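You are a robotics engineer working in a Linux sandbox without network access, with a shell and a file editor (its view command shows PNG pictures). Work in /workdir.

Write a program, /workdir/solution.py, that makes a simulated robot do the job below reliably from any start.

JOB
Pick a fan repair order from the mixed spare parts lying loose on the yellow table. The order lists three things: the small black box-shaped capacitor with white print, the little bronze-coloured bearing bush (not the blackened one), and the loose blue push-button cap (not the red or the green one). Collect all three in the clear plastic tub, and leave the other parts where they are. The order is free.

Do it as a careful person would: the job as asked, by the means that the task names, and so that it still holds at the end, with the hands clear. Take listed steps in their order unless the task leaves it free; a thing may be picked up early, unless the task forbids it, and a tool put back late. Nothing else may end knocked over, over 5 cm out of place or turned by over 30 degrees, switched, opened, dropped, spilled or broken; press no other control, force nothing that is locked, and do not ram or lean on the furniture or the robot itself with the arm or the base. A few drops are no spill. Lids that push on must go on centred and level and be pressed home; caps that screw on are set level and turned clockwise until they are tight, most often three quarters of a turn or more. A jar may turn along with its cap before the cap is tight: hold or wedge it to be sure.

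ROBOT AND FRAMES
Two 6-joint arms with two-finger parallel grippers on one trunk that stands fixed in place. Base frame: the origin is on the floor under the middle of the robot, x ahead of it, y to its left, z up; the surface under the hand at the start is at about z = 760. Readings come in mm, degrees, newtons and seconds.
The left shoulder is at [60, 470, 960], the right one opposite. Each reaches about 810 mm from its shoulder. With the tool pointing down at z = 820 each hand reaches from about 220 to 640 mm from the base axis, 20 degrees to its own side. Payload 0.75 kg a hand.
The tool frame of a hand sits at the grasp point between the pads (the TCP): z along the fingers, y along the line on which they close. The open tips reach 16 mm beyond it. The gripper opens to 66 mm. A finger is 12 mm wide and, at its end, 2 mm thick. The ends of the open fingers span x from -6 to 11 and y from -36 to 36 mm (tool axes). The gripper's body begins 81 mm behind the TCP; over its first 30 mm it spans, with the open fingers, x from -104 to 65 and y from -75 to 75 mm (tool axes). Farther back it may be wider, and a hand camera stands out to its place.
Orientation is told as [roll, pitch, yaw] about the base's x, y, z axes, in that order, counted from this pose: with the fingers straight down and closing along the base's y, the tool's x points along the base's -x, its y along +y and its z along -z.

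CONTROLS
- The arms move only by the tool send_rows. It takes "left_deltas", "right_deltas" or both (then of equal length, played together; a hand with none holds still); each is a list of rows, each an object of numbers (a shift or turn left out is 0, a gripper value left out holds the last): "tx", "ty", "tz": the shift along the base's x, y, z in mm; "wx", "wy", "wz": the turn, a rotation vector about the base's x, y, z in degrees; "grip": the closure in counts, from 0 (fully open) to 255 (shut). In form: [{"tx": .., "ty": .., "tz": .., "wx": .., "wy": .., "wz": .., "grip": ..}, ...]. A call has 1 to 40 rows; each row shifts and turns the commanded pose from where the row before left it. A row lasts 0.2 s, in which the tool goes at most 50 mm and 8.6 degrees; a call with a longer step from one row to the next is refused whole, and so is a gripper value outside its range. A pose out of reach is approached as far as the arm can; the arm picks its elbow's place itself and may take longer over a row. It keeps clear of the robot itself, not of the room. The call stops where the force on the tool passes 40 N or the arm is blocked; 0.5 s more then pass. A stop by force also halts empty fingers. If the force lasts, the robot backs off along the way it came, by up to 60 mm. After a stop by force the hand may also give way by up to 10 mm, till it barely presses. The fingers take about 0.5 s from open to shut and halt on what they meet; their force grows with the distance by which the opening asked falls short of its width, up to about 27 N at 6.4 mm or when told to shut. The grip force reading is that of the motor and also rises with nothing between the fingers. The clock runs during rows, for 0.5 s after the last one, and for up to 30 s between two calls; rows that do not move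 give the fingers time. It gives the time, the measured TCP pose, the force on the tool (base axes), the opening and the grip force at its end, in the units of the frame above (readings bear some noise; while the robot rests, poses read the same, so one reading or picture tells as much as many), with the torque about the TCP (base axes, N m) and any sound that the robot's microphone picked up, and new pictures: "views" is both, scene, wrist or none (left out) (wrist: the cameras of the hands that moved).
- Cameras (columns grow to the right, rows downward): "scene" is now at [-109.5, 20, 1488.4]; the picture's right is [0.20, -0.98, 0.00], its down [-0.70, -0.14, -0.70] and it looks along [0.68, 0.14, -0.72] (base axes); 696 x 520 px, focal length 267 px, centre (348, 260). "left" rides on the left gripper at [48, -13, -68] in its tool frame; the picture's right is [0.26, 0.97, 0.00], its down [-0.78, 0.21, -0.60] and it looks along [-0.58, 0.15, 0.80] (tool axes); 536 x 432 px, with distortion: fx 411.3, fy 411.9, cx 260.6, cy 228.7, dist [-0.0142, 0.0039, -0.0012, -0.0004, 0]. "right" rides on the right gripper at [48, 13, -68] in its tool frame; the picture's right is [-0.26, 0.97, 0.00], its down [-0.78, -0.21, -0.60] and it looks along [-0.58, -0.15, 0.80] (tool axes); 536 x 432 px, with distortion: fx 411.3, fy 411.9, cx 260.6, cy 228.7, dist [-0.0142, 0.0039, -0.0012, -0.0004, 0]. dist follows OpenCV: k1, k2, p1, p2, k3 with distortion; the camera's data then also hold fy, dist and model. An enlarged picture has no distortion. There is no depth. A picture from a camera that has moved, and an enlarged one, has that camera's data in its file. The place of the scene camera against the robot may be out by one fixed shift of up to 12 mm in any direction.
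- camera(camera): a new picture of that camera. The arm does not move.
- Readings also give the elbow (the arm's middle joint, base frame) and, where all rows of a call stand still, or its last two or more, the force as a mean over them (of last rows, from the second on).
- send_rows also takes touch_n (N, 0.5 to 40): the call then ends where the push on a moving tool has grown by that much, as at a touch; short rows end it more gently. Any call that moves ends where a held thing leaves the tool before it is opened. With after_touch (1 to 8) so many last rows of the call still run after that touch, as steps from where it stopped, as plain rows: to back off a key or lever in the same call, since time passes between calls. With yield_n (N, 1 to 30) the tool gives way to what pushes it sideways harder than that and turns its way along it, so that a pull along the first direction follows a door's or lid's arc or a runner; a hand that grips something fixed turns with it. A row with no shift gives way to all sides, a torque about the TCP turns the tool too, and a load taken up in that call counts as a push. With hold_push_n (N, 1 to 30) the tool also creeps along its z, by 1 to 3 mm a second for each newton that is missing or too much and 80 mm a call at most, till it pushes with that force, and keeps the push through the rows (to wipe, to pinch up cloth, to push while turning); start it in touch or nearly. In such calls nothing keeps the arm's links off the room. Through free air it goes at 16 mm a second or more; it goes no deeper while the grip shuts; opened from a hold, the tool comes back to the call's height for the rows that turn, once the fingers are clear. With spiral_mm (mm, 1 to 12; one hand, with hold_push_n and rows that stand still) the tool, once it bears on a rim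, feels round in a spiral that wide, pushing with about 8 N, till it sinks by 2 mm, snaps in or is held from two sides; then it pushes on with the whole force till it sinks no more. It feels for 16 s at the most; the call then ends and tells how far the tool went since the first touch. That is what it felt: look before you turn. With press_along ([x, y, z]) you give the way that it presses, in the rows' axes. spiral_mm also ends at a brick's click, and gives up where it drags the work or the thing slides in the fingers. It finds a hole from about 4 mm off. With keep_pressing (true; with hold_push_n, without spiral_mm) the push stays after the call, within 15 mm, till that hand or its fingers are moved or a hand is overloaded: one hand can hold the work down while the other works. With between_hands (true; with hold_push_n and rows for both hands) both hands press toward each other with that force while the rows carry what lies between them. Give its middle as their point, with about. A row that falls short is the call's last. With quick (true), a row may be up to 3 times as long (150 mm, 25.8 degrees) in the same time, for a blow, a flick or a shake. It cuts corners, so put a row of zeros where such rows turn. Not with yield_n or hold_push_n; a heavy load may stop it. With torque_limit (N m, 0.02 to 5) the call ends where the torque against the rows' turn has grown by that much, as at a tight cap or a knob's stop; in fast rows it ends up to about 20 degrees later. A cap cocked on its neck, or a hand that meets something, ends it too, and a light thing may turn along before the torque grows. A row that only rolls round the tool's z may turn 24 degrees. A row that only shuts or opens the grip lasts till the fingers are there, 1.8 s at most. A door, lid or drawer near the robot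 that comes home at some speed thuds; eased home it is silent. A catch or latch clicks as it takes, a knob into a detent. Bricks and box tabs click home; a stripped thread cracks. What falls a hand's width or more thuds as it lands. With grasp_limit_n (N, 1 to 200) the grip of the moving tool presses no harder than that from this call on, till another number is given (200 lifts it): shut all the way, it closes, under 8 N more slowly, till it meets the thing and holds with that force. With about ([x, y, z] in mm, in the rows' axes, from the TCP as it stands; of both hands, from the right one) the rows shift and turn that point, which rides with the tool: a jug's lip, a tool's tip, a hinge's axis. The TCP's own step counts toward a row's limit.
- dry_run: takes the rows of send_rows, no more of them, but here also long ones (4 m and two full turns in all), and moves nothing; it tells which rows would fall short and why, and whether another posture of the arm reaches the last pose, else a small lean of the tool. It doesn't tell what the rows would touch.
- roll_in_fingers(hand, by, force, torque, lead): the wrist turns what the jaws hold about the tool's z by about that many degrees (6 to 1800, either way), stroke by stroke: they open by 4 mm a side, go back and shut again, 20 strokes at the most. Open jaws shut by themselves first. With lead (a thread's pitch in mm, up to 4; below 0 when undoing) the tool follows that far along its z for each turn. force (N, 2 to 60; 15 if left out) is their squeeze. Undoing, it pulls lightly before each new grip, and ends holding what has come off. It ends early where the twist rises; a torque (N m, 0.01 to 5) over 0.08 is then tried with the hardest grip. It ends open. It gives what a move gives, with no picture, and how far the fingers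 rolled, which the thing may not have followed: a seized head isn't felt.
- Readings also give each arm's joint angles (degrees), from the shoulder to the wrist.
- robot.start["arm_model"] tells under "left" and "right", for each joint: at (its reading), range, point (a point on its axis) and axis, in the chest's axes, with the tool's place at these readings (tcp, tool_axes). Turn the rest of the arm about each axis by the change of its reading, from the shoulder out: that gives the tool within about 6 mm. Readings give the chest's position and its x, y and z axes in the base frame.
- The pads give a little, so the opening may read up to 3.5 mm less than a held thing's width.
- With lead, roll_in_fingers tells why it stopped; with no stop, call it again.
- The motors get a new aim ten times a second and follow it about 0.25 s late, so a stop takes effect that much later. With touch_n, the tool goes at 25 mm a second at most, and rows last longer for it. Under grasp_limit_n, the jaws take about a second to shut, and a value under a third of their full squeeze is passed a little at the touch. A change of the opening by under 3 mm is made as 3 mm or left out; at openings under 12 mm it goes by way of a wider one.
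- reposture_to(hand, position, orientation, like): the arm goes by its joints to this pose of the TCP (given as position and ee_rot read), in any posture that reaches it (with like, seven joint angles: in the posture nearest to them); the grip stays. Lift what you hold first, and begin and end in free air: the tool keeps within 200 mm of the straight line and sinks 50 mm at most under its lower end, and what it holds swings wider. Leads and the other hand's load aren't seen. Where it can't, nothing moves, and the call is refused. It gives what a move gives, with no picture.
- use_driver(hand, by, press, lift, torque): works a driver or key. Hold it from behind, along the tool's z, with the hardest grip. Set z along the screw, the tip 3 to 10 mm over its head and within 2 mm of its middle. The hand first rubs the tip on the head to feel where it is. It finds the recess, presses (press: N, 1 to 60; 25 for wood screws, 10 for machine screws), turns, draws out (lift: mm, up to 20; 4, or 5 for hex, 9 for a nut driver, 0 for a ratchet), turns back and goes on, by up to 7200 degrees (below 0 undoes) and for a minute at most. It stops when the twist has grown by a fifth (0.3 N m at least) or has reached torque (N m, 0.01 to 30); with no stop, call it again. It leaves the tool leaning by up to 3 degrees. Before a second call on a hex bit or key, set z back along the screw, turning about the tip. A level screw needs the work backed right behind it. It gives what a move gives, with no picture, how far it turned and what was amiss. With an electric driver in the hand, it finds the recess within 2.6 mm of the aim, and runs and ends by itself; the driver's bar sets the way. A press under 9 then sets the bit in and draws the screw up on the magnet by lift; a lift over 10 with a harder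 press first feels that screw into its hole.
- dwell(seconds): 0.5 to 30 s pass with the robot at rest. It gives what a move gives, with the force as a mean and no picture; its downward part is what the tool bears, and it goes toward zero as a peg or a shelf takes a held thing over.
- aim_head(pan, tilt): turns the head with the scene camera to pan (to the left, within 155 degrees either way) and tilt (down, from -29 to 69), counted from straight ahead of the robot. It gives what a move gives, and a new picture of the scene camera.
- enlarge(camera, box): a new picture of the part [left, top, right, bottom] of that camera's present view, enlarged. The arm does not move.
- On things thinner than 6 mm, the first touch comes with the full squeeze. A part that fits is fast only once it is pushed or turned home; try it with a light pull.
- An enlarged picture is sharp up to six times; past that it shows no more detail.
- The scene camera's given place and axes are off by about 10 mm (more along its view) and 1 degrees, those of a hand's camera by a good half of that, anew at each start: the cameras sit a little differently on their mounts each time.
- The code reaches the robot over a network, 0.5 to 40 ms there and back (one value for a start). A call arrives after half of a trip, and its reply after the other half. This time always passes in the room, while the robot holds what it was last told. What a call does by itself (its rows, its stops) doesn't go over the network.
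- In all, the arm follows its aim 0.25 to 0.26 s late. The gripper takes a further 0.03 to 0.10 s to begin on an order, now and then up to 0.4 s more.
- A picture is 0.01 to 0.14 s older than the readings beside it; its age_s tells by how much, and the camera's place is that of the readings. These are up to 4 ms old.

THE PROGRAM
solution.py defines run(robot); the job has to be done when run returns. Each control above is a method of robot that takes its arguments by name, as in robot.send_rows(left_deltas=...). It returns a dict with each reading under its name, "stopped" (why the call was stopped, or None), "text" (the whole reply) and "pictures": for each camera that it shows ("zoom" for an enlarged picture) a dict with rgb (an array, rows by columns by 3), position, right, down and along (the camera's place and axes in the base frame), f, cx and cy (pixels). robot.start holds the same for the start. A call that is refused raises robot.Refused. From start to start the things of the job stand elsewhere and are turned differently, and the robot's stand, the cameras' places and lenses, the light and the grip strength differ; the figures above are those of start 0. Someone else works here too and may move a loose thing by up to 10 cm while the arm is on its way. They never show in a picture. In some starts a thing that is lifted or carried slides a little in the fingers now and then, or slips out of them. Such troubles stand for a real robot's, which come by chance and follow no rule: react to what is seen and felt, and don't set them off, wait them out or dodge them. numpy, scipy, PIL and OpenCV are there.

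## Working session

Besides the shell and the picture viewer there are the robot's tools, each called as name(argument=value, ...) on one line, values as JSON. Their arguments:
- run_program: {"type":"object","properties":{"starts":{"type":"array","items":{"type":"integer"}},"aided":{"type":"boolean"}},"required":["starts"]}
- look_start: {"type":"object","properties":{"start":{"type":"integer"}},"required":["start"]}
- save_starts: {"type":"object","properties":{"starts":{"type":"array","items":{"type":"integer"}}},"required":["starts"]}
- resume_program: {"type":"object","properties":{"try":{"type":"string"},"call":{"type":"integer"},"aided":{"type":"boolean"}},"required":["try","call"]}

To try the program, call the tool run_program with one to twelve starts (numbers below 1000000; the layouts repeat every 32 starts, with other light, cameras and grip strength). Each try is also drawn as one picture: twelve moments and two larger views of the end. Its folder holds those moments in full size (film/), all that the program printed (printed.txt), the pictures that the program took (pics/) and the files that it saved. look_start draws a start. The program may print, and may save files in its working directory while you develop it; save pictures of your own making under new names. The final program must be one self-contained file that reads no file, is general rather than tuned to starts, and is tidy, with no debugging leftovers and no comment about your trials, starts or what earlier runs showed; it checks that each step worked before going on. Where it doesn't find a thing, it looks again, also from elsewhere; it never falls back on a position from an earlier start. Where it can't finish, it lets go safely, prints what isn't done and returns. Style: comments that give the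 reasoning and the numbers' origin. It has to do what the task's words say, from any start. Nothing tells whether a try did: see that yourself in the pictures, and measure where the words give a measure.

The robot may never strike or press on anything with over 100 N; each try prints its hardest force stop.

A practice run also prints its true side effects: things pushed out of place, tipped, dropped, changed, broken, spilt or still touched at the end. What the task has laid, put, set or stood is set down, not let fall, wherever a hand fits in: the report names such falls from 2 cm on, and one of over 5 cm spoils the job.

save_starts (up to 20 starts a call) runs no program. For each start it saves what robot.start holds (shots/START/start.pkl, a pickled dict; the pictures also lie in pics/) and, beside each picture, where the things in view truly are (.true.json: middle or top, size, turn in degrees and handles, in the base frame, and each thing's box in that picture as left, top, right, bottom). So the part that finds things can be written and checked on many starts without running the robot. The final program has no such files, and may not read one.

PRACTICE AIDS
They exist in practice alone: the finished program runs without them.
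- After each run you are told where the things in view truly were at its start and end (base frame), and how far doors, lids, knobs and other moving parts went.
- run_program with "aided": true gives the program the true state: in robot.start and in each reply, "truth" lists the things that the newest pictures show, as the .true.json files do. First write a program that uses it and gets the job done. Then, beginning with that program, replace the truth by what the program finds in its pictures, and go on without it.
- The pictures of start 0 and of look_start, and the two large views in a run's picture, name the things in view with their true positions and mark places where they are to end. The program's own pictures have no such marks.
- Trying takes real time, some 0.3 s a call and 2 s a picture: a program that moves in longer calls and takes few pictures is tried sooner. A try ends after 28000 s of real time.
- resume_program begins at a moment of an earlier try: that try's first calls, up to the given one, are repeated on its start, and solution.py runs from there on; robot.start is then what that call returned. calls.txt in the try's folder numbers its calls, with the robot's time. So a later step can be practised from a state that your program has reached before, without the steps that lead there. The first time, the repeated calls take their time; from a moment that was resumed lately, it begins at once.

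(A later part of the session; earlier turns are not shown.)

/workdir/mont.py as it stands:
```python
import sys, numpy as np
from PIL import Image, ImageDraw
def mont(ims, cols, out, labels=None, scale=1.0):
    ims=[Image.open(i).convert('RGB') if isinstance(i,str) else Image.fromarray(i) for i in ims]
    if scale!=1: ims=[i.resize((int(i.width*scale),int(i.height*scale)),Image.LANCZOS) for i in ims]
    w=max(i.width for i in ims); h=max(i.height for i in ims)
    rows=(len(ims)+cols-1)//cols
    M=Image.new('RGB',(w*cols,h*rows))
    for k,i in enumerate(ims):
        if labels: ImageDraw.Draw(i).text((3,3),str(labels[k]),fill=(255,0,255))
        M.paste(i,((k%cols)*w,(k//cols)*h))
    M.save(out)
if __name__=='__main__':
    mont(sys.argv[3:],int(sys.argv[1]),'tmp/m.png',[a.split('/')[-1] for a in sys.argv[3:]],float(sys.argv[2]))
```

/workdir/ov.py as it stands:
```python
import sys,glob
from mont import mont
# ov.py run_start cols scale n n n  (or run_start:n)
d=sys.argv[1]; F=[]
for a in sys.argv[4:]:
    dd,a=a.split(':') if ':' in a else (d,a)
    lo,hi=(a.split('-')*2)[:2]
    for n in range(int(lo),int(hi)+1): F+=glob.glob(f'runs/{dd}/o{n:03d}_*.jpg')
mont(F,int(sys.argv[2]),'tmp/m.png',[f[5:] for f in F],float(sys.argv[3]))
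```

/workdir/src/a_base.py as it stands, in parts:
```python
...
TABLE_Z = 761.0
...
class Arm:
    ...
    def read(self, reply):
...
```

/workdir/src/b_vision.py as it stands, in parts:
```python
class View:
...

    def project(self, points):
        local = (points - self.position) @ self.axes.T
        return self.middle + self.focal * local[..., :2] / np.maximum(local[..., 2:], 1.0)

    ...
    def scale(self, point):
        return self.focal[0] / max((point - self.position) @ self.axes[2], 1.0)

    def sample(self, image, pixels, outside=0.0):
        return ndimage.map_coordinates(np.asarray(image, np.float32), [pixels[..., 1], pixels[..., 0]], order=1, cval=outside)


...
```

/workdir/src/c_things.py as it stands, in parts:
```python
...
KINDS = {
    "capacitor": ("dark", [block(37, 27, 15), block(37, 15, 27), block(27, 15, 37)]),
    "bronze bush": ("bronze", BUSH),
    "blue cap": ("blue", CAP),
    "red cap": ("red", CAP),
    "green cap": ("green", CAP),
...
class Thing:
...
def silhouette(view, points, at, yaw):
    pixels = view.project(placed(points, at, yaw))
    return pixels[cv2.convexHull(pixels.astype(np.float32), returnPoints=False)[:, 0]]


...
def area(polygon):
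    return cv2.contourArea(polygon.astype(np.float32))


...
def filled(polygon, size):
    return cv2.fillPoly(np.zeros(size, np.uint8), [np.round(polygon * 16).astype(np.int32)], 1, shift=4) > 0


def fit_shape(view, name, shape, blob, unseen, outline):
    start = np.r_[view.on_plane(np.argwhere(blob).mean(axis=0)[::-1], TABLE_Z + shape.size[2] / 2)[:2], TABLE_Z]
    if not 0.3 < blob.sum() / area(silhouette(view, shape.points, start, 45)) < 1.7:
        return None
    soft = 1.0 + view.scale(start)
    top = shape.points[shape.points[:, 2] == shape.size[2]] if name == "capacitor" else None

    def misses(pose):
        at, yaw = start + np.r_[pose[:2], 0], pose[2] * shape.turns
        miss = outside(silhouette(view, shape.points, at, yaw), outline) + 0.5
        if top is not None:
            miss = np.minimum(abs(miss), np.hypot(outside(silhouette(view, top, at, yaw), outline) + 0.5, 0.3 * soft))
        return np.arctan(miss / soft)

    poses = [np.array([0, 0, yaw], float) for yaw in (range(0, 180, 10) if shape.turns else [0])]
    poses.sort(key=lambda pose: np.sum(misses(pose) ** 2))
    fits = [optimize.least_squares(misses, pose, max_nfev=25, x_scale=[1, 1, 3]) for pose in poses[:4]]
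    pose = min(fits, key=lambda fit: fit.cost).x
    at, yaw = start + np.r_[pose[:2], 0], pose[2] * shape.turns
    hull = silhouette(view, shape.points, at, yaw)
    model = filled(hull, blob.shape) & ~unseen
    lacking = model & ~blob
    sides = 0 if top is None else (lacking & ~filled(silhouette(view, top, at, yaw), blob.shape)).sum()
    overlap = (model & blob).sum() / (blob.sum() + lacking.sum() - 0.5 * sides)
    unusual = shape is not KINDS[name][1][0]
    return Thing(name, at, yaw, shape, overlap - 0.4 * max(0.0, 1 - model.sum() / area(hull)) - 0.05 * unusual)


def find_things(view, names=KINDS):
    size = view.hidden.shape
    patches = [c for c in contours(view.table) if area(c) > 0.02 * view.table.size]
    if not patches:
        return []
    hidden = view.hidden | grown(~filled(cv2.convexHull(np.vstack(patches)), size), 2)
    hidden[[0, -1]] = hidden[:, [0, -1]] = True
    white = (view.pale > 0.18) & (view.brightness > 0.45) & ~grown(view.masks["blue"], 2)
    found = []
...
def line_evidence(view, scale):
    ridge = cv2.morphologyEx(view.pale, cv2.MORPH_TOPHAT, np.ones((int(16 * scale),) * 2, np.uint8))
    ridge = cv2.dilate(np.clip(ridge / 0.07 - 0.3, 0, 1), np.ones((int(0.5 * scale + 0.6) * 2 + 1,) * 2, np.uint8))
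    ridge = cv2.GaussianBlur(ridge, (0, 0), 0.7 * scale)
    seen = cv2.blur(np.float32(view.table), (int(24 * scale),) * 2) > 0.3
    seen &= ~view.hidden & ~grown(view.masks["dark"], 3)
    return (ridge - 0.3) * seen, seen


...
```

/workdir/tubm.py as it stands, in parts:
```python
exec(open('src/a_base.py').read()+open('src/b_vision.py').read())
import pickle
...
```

View /workdir/tmp/m.png

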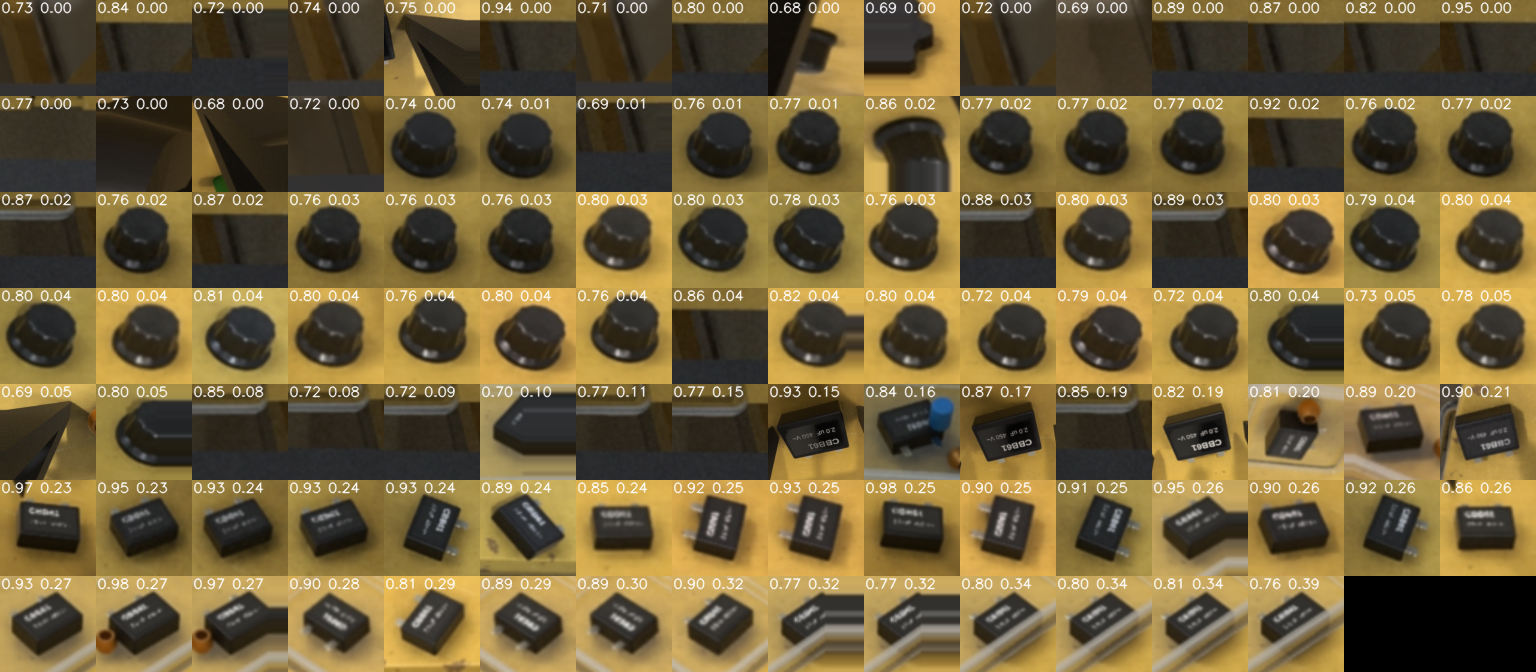

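```bash
cd /workdir && python3 - <<'EOF'
s=open('src/c_things.py').read()
old=s[s.index("    sides = 0 if top is None"):s.index("def find_things")]
new='''    sides, hint = 0, -0.05 * (shape is not KINDS[name][1][0])
    if top is not None:
        sides = (lacking & ~filled(silhouette(view, top, at, yaw), blob.shape)).sum()
        strokes = view.strokes(7 * view.scale(at))[filled(silhouette(view, top * [0.8, 0.8, 1], at, yaw), blob.shape)]
        hint += np.clip((strokes > 0.07).sum() / max(strokes.size, 1) - 0.08, -0.05, 0.1)
    overlap = (model & blob).sum() / (blob.sum() + lacking.sum() - 0.5 * sides)
    return Thing(name, at, yaw, shape, overlap + hint - 0.4 * max(0.0, 1 - model.sum() / area(hull)))


'''
s=s.replace(old,new)
s=s.replace("cv2.morphologyEx(view.pale, cv2.MORPH_TOPHAT, np.ones((int(16 * scale),) * 2, np.uint8))","view.strokes(16 * scale)")
s+='''

def front_edge(view):
    grid = np.mgrid[190:460:2, -500:300:5, TABLE_Z:TABLE_Z + 1][..., 0].transpose(1, 2, 0)
    shade = view.sample(view.brightness, view.project(grid)) + 0.01
    dimmer = np.median(shade[:-4] / shade[4:], axis=1) < 0.9
    return grid[:-4, 0, 0][dimmer].max(initial=190)
'''
open('src/c_things.py','w').write(s)
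s=open('src/b_vision.py').read()
s=s.replace('''    def project(self, points):''','''    def strokes(self, widest):
        return cv2.morphologyEx(self.pale, cv2.MORPH_TOPHAT, np.ones((int(widest) | 1,) * 2, np.uint8))

    def project(self, points):''')
open('src/b_vision.py','w').write(s)
EOF
python3 - <<'EOF'
exec(open('/workdir/lib.py').read())
print([int(front_edge(View(pickle.load(open(f'/workdir/shots/{s}/start.pkl','rb'))['pictures']['scene']))) for s in range(32)])
EOF
cd /workdir; for s in 2 9 4; do echo "#### $s"; grep -E "STAT|TROUBLE|^   tub|== |plan |lower" runs/009_start$s/log.txt | grep -v -E "make_way|survey|TRUE" | cut -c1-150; done
```

```text
[246, 288, 346, 210, 246, 224, 258, 248, 244, 332, 230, 286, 242, 256, 254, 232, 296, 242, 214, 278, 252, 234, 236, 288, 242, 240, 258, 252, 300, 256, 350, 252]
#### 2
== pick capacitor
  plan left c54 at [556.3  -3.9 774. ] yaw -44 lean 35 open 44 room 7.5
  plan right c23 at [577.2 -28.  761. ] yaw 41 lean 35 open 44 room 8.5
  plan None
  plan right c1 at [ 442.9 -238.2  761. ] yaw -10 lean 0 open 55 room 50.0
  plan right c1 at [ 442.9 -238.2  761. ] yaw -8 lean 0 open 55 room 50.0
 r lower [ 432.2 -225.1  747. ] -> True [ 433.1 -224.4  760.8] err [ 0.9  0.7 13.8] w55.4 sq0.7 F [-2.8 -1.3  0.2]
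  STAT touch capacitor z 760.8 lean -0 off [0.3 0.5] m0.88
  STAT width capacitor 36.2
== deliver
  plan left c56 at [568.9 -16.5 761. ] yaw -44 lean 45 open 45 room 2.9
  plan right c26 at [574.6 -10.9 761. ] yaw 42 lean 45 open 45 room 8.3
   tub [558.7 -23.9 758. ] y42 m0.36 #9
!! TROUBLE deliver the tub is not where it was
  plan right c0 at [ 400. -345.  761.] yaw 20 lean 0 open 45 room 50.0
== deliver
  plan left c57 at [556.3  -3.9 774. ] yaw -44 lean 35 open 45 room 6.9
  plan right c23 at [577.2 -28.  761. ] yaw 41 lean 35 open 45 room 8.6
   tub [561.2 -22.4 755. ] y39 m0.46 #13
   tub [561.2 -23.9 755. ] y41 m0.58 #14
 r lower [566.5 -28.4 747. ] -> True [567.6 -27.1 764.5] err [ 1.1  1.3 17.5] w36.2 sq13.8 F [-5.8 -5.2 -1.5]
== pick bronze bush
  plan left c30 at [567.5  -3.9 761. ] yaw -43 lean 40 open 22 room 7.1
  plan right c42 at [557.    8.2 761. ] yaw 44 lean 35 open 22 room 5.0
  plan left c2 at [520.5 134.9 761. ] yaw -36 lean 7 open 33 room 42.3
  plan None
  plan left c2 at [520.5 134.9 761. ] yaw -36 lean 7 open 33 room 42.3
 l lower [508.7 153.  747. ] -> True [510.  151.8 761. ] err [ 1.4 -1.2 14. ] w33.0 sq0.1 F [ 1.4 -1.1  0.5]
  STAT touch bronze bush z 761.0 lean 7 off [-2.   1.2] m0.96
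  STAT width bronze bush 14.1
== deliver
  plan left c31 at [562.7  -8.7 761. ] yaw -44 lean 40 open 23 room 6.8
  plan right c43 at [558.6   8.7 761. ] yaw 44 lean 40 open 23 room 4.2
   tub [562.7   6.1 755. ] y42 m0.47 #23
   tub [565.7   6.1 755. ] y42 m0.63 #24
 l lower [552.4  18.3 747. ] -> True [553.7  17.8 764.6] err [ 1.4 -0.6 17.6] w14.1 sq15.1 F [ 2.2 -3.3 -2.9]
== pick blue cap
  plan left c54 at [561.5  -9.2 761. ] yaw -44 lean 40 open 21 room 2.9
  plan right c66 at [551.8  14.2 774. ] yaw 45 lean 40 open 21 room 4.4
  plan left c0 at [395.7 149.1 761. ] yaw -44 lean 0 open 32 room 34.0
  plan None
  plan left c0 at [395.7 149.1 761. ] yaw -44 lean 0 open 32 room 34.0
!! TROUBLE pick the blue cap is not where it was
== pick blue cap
  plan left c54 at [561.5  -9.2 761. ] yaw -44 lean 40 open 21 room 2.8
  plan right c65 at [551.8  14.2 774. ] yaw 45 lean 40 open 21 room 4.5
  plan left c0 at [392.9  85.9 761. ] yaw -49 lean 0 open 32 room 50.0
  plan right c13 at [394.4  88.3 761. ] yaw 59 lean 30 open 32 room 42.4
  plan left c0 at [392.9  85.9 761. ] yaw -49 lean 0 open 32 room 50.0
 l lower [384.3 106.  747. ] -> True [384.1 105.5 760.7] err [-0.2 -0.4 13.7] w32.0 sq0.0 F [ 2.8 -2.9  4.6]
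  STAT touch blue cap z 760.7 lean -1 off [0.6 1.9] m0.95
  STAT width blue cap 13.4
== deliver
  plan left c58 at [557.3  -2.9 774. ] yaw -44 lean 35 open 22 room 6.6
  plan right c57 at [539.9  -7.3 761. ] yaw 44 lean 25 open 22 room 3.5
   tub [562.9   5.1 755. ] y41 m0.50 #40
   tub [564.4   6.6 755. ] y41 m0.67 #41
 l lower [547.1  23.2 778. ] -> False [546.   23.7 777.4] err [-1.1  0.5 -0.6] w13.4 sq13.2 F [-13.6  11.1   4.8]
#### 9
== pick capacitor
  plan left c24 at [566.6 -11.1 761. ] yaw -44 lean 45 open 44 room 9.2
  plan right c45 at [555.3 -11.3 774. ] yaw 43 lean 35 open 44 room 8.7
  plan None
  plan right c1 at [ 521.7 -185.2  761. ] yaw 1 lean 0 open 55 room 27.0
  plan right c1 at [ 521.7 -185.2  761. ] yaw -2 lean 0 open 55 room 27.0
 r lower [ 518.4 -164.   747. ] -> True [ 519.8 -164.5  761.1] err [ 1.3 -0.5 14.1] w54.9 sq0.0 F [ 0.4 -1.1 -0.8]
  STAT touch capacitor z 761.1 lean 0 off [-1.2 -0.7] m0.71
  STAT width capacitor 36.3
== deliver
  plan left c24 at [566.6 -11.1 761. ] yaw -44 lean 45 open 45 room 9.1
  plan right c47 at [555.3 -11.3 774. ] yaw 43 lean 35 open 45 room 8.1
   tub [571.8  21.2 758. ] y134 m0.58 #9
   tub [568.8  21.2 761. ] y134 m0.64 #10
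 r lower [555.1   4.  778. ] -> False [553.1   1.4 772.7] err [-2.  -2.6 -5.3] w36.3 sq14.6 F [-15.9 -16.1   5. ]
== pick bronze bush
  plan left c27 at [594.4  17.7 761. ] yaw -40 lean 45 open 22 room 7.7
  plan right c65 at [538.5 -17.2 761. ] yaw 43 lean 25 open 22 room 1.4
  plan left c16 at [446.5 -48.5 761. ] yaw -53 lean 25 open 33 room 9.1
  plan right c2 at [445.5 -46.1 761. ] yaw 48 lean 7 open 33 room 21.2
  plan left c16 at [446.5 -48.5 761. ] yaw -53 lean 25 open 33 room 9.1
 l lower [447.5 -26.  747. ] -> True [448.2 -28.4 763.6] err [ 0.7 -2.4 16.6] w32.9 sq0.0 F [-1.5  0.8 -1.2]
  STAT touch bronze bush z 763.6 lean 25 off [-4.6  0.3] m0.94
  STAT width bronze bush 13.6
== deliver
  plan left c27 at [594.4  17.7 761. ] yaw -40 lean 45 open 23 room 7.7
  plan right c65 at [538.5 -17.2 761. ] yaw 43 lean 25 open 23 room 1.4
   tub [568.5  31.5 764. ] y134 m0.63 #19
   tub [576.  30. 761.] y134 m0.63 #20
 l lower [590.9  43.2 747. ] -> True [591.4  42.8 774.4] err [ 0.5 -0.4 27.4] w13.6 sq14.7 F [-9.4  8.  -0.2]
== pick blue cap
  plan left c55 at [594.4  17.7 761. ] yaw -40 lean 40 open 21 room 3.1
  plan right c65 at [538.5 -17.2 761. ] yaw 43 lean 25 open 21 room 1.4
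  plan left c8 at [391.1 -59.1 761. ] yaw -58 lean 20 open 32 room 50.0
  plan right c0 at [390.1 -57.6 761. ] yaw 51 lean 0 open 32 room 38.9
  plan left c8 at [391.1 -59.1 761. ] yaw -58 lean 20 open 32 room 50.0
 l lower [390.4 -37.1 747. ] -> True [392.  -39.2 763.2] err [ 1.6 -2.1 16.2] w32.5 sq0.0 F [ 2.8 -3.9  0. ]
  STAT touch blue cap z 763.2 lean 20 off [-2.2  1. ] m0.78
  STAT width blue cap 13.0
== deliver
  plan left c55 at [594.4  17.7 761. ] yaw -40 lean 40 open 22 room 3.1
  plan right c64 at [538.5 -17.2 761. ] yaw 43 lean 25 open 22 room 1.5
   tub [569.9  31.1 764. ] y134 m0.67 #29
   tub [577.4  29.6 761. ] y134 m0.66 #30
 l lower [592.3  42.8 747. ] -> True [593.8  42.1 784.8] err [ 1.5 -0.6 37.8] w13.0 sq14.2 F [-4.5  5.  -1.6]
#### 4
== pick capacitor
  plan left c32 at [470.5 -13.7 761. ] yaw -25 lean 20 open 44 room 6.7
  plan right c10 at [471.7 -46.7 761. ] yaw 21 lean 10 open 44 room 10.6
  plan None
  plan right c6 at [ 251.7 -379.6  761. ] yaw -64 lean 0 open 55 room 9.5
  plan right c5 at [ 251.7 -379.6  761. ] yaw -63 lean 0 open 55 room 10.3
 r lower [ 260.4 -401.   747. ] -> True [ 260.3 -401.2  759.8] err [-0.1 -0.3 12.8] w54.0 sq0.0 F [-0.5  2.1  5.9]
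  STAT touch capacitor z 759.8 lean -0 off [-0.4  4.1] m0.71
  STAT width capacitor 36.5
== deliver
  plan left c32 at [470.5 -13.7 761. ] yaw -25 lean 20 open 45 room 6.7
  plan right c11 at [471.7 -46.7 761. ] yaw 21 lean 10 open 45 room 10.1
   tub [480.7 -44.9 761. ] y166 m0.63 #9
   tub [480.7 -43.4 761. ] y166 m0.67 #10
 r lower [477.4 -60.5 747. ] -> True [479.6 -57.7 776.6] err [ 2.2  2.8 29.6] w36.1 sq15.4 F [-13.9 -14.7   0.4]
== pick bronze bush
  plan left c25 at [480.   -7.5 761. ] yaw -49 lean 20 open 22 room 6.7
  plan right c12 at [492.8  14.3 761. ] yaw 73 lean 30 open 22 room 11.4
  plan left c1 at [287.7  89.3 761. ] yaw -29 lean 0 open 33 room 13.6
  plan right c8 at [289.1  90.4 761. ] yaw 38 lean 20 open 33 room 14.8
  plan right c8 at [289.1  90.4 761. ] yaw 38 lean 20 open 33 room 14.8
!! TROUBLE pick the bronze bush is not where it was
== pick bronze bush
  plan left c25 at [480.   -7.5 761. ] yaw -49 lean 20 open 22 room 6.7
  plan right c12 at [492.8  14.3 761. ] yaw 73 lean 30 open 22 room 11.4
  plan left c0 at [311.7 157.7 761. ] yaw -51 lean 0 open 33 room 48.0
  plan right c19 at [313.  160.9 761. ] yaw 68 lean 35 open 33 room 13.9
  plan left c0 at [311.7 157.7 761. ] yaw -51 lean 0 open 33 room 48.0
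 l lower [309.2 154.3 747. ] -> True [310.1 153.8 763.9] err [ 0.9 -0.5 16.9] w33.1 sq0.5 F [ 0.2 -0.5  5.6]
  STAT touch bronze bush z 763.9 lean -0 off [0.2 0.9] m0.91
  STAT width bronze bush 13.8
== deliver
  plan left c25 at [479.6  -7.4 761. ] yaw -49 lean 20 open 23 room 6.7
  plan right c11 at [484.2  16.1 761. ] yaw 74 lean 30 open 23 room 10.4
   tub [483.  -32.8 761. ] y175 m0.54 #26
   tub [481.5 -35.8 764. ] y175 m0.53 #27
 l lower [487.6  -9.3 747. ] -> True [489.4 -11.6 772.5] err [ 1.9 -2.3 25.5] w13.8 sq12.3 F [-8.8  9.5 -2.5]
== pick blue cap
  plan left c30 at [466.    3.6 761. ] yaw -24 lean 15 open 21 room 6.4
  plan right c21 at [508.5  11.  761. ] yaw 47 lean 30 open 21 room 6.8
  plan left c0 at [357.2  39.6 761. ] yaw -55 lean 0 open 32 room 20.9
  plan right c5 at [357.8  40.7 761. ] yaw 60 lean 14 open 32 room 20.3
  plan right c5 at [357.8  40.7 761. ] yaw 60 lean 14 open 32 room 20.3
 r lower [358.2  28.9 747. ] -> True [359.1  29.6 760.8] err [ 0.9  0.7 13.8] w33.8 sq0.1 F [ 7.5 13.8 -2. ]
  STAT touch blue cap z 760.8 lean 14 off [-0.2  0. ] m0.82
  STAT width blue cap 13.3
== deliver
  plan left c31 at [466.    3.6 761. ] yaw -24 lean 15 open 22 room 6.1
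  plan right c21 at [508.5  11.  761. ] yaw 47 lean 30 open 22 room 6.8
   tub [478.4 -42.8 761. ] y166 m0.68 #36
   tub [478.4 -38.3 761. ] y164 m0.67 #37
 r lower [511.8  -0.9 747. ] -> True [514.1   1.1 767.9] err [ 2.2  2.  20.9] w13.1 sq14.5 F [16.  14.5 -1.7]
```

```bash
cd /workdir; f(){ grep -n -B$3 -A4 -E "$2" runs/$1/log.txt | cut -d- -f2- | sed -E "s/'(spare key|blackened)[^']*', ?//g" | cut -c1-230; echo; }; f 009_start9 "lower \[590.9" 10; f 009_start9 "lower \[592.3" 8; f 009_start4 "lower \[477.4" 8;  f 009_start4 "lower \[487.6" 8; python3 ov.py 009_start2 4 0.75 9 13 14 23 009_start9:19-20 009_start9:29-30
```

```text
      . [590.6  43.8 794.2] w13.9 F [-9.9  8.6  4.8] lead [ 0.  -0.3 -0.5  0.3 -0.7 -0.5]
      . [590.2  43.9 790.4] w13.9 F [-14.8  10.4   5.6] lead [ 0.  -0.4 -0.4  0.4 -1.  -0.5]
      . [591.5  43.2 788.2] w13.9 F [-8.7  7.8  5.4] lead [ 0.1 -0.4 -0.3  0.2 -0.8 -0.3]
      . [592.   42.8 786.9] w13.9 F [-1.8  1.9  5.5] lead [ 0.  -0.2 -0.3  0.6 -0.4 -0.6]
      . [592.1  42.8 783.4] w13.9 F [-2.   2.8  4.9] lead [ 0.1 -0.4 -0.3  0.4 -0.  -0.5]
      . [590.9  43.4 779. ] w13.9 F [-4.8  4.9  5.4] lead [ 0.1 -0.4 -0.4  0.2 -0.1 -0.4]
      . [590.8  43.6 775.5] w13.6 F [-1.3  1.5  5.6] lead [ 0.1 -0.4 -0.5  0.  -0.1 -0.2]
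      . [590.7  43.7 773.9] w13.9 F [-7.6  7.   7.6] lead [ 0.1 -0.2 -0.5  0.1 -0.5 -0.2]
      . [591.2  43.4 773.9] w13.9 F [-11.4  10.2   9.8] lead [ 0.1  0.1 -0.4  0.3 -0.8 -0.3]
      . [591.4  42.8 774.4] w13.6 F [-9.4  8.  -0.2] lead [ 0.  -1.7 -0.4  1.  -0.6 -1. ]
> True [591.4  42.8 774.4] err [ 0.5 -0.4 27.4] w13.6 sq14.7 F [-9.4  8.  -0.2]
     TRUE lower ['run capac [555.   7. 771.] y-40.0 t0', 'parts tub [574.  28. 780.] y-44.0 t0', 'bronze be [590.  48. 775.] y-41.0 t21', 'blackened [425. 180. 765.] y-90.0 t0']
      . [592.2  41.6 775.9] w22.6 F [ 1.7 -0.5 -0.3] lead [ 0.1 -1.7 -0.2  0.2 -0.3 -0.6]
 l open_to 22.6 -> None [592.2  41.6 775.9] err  w22.6 sq0.1 F [ 1.7 -0.5 -0.3]
     TRUE open_to ['run capac [555.   7. 771.] y-40.0 t0', 'parts tub [574.  28. 780.] y-44.0 t0', 'bronze be [595.  43. 769.] y-42.0 t0', 'blackened [425. 180. 765.] y-90.0 t0']

      . [593.3  42.6 798.2] w13.0 F [-1.6  1.4  5.5] lead [-0.1 -0.3 -0.4  0.3 -0.3 -0.4]
      . [593.3  42.5 796.2] w13.0 F [0.4 0.1 5.7] lead [-0.1 -0.2 -0.5  0.2  0.  -0.4]
      . [593.9  42.6 795.5] w13.0 F [ 3.9 -5.   5.5] lead [-0.  -0.1 -0.7  0.1  0.3 -0.3]
      . [591.1  44.8 786.3] w13.0 F [-20.8  17.2   4.4] lead [ 0.  -0.5 -0.8  0.1 -0.1 -0.3]
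      . [592.2  43.2 784.7] w13.0 F [-5.5  4.9  5.6] lead [ 0.  -0.3 -0.6 -0.1 -0.2  0.4]
      . [592.6  42.9 784.3] w13.0 F [-16.7  13.9   9.1] lead [ 0.  -0.1 -0.6  0.  -0.3  0.1]
      . [593.3  42.3 784.3] w13.0 F [-8.6  6.6  7.8] lead [ 0.1  0.1 -0.6 -0.  -0.2  0.2]
      . [593.8  42.1 784.8] w13.0 F [-4.5  5.  -1.6] lead [ 0.1 -1.7 -0.5 -0.1 -0.1  0.2]
> True [593.8  42.1 784.8] err [ 1.5 -0.6 37.8] w13.0 sq14.2 F [-4.5  5.  -1.6]
     TRUE lower ['run capac [555.   7. 771.] y-40.0 t0', 'parts tub [575.  28. 780.] y-44.0 t0', 'bronze be [596.  42. 769.] y-41.0 t0', 'blackened [425. 180. 765.] y-90.0 t0']
      . [594.1  42.3 785. ] w22.0 F [-3.9  4.6 -1. ] lead [ 0.  -1.7 -0.5  0.4 -0.2 -0.3]
 l open_to 22.0 -> None [594.1  42.3 785. ] err  w22.0 sq0.2 F [-3.9  4.6 -1. ]
     TRUE open_to ['run capac [555.   7. 771.] y-40.0 t0', 'parts tub [575.  28. 780.] y-44.0 t0', 'bronze be [596.  42. 769.] y-41.0 t0', 'blackened [425. 180. 765.] y-90.0 t0']

      . [478.7 -60.8 779.6] w36.1 F [ -7.8 -10.4   3.2] lead [ 0.1 -0.2 -0.7  0.2  0.2 -0.2]
      . [478.1 -60.2 776.8] w36.1 F [-6.8 -6.7  4.5] lead [ 0.2 -0.3 -0.6 -0.1 -0.2  0.2]
      . [478.5 -58.8 776.1] w36.1 F [-7.  -7.8  4.1] lead [ 0.1 -0.1 -0.7 -0.2  0.1  0.2]
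      . [478.1 -59.4 773.6] w36.1 F [-1.2 -2.9  4.2] lead [ 0.1 -0.1 -0.7 -0.1  0.1  0.1]
      . [478.2 -58.9 771.7] w36.1 F [1.1 0.3 6.8] lead [ 0.1 -0.2 -0.5 -0.1  0.1  0. ]
      . [478.5 -58.6 771.6] w36.1 F [-0.3 -0.8  7.1] lead [-0.   0.1 -0.5  0.1  0.3 -0.2]
      . [478.5 -58.6 771.6] w36.1 F [-0.5 -0.9  7.4] lead [-0.1  0.3 -0.5  0.1  0.3 -0.2]
      . [479.6 -57.7 776.6] w36.1 F [-13.9 -14.7   0.4] lead [-0.  -1.4  0.3  0.1 -0.7 -0.2]
60.5 747. ] -> True [479.6 -57.7 776.6] err [ 2.2  2.8 29.6] w36.1 sq15.4 F [-13.9 -14.7   0.4]
     TRUE lower ['run capac [484. -54. 777.] y-66.0 t2', 'parts tub [482. -40. 780.] y-11.0 t0']
      . [479.8 -56.3 776.8] w45.2 F [4.2 5.1 1.4] lead [-0.  -1.5  0.5 -0.2 -0.5 -0.2]
 r open_to 45.1 -> None [479.8 -56.3 776.8] err  w45.2 sq0.0 F [4.2 5.1 1.4]
     TRUE open_to ['run capac [486. -53. 771.] y-62.0 t0', 'parts tub [482. -40. 780.] y-11.0 t0']

      . [487.6 -10.  787. ] w13.8 F [ 2.7 -2.7  5. ] lead [-0.  -0.2 -0.5  0.1  0.1 -0.2]
      . [486.9  -9.1 781.8] w13.8 F [-13.1  13.6   3.8] lead [-0.  -0.4 -0.5  0.1 -0.3 -0.2]
      . [487.5 -10.  779.7] w13.8 F [ 3.5 -3.6  5.3] lead [-0.  -0.1 -1.   0.1  0.4 -0.2]
      . [488.3 -11.2 777.4] w13.8 F [-2.2  4.1  4.7] lead [-0.1 -0.2 -0.8  0.1  0.1 -0.2]
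      . [487.5 -10.  773.1] w13.8 F [-16.3  19.    2.2] lead [-0.1 -0.3 -0.9  0.1  0.1 -0.2]
      . [487.9 -10.8 772.4] w13.8 F [-17.1  20.3   5.9] lead [-0.1 -0.3 -0.6  0.1 -0.4 -0.2]
      . [489.4 -11.7 772.4] w13.8 F [-17.1  18.2   5.5] lead [-0.1 -0.1 -0.7  0.1  0.2 -0.1]
      . [489.4 -11.6 772.5] w13.8 F [-8.8  9.5 -2.5] lead [-0.1 -1.6 -0.5  0.1 -0.  -0.1]
9.3 747. ] -> True [489.4 -11.6 772.5] err [ 1.9 -2.3 25.5] w13.8 sq12.3 F [-8.8  9.5 -2.5]
     TRUE lower ['run capac [486. -53. 771.] y-63.0 t0', 'parts tub [482. -40. 780.] y-11.0 t0', 'bronze be [484. -14. 772.] y67.0 t19', 'blackened [325.  80. 765.] y-90.0 t0']
      . [490.  -12.5 774.6] w22.8 F [-4.2  6.3 -1. ] lead [-0.1 -1.7 -0.   0.1 -0.4 -0.1]
 l open_to 22.8 -> None [490.  -12.5 774.6] err  w22.8 sq0.0 F [-4.2  6.3 -1. ]
     TRUE open_to ['run capac [486. -53. 771.] y-63.0 t0', 'parts tub [482. -40. 780.] y-11.0 t0', 'bronze be [484. -14. 769.] y67.0 t0', 'blackened [325.  80. 765.] y-90.0 t0']
```

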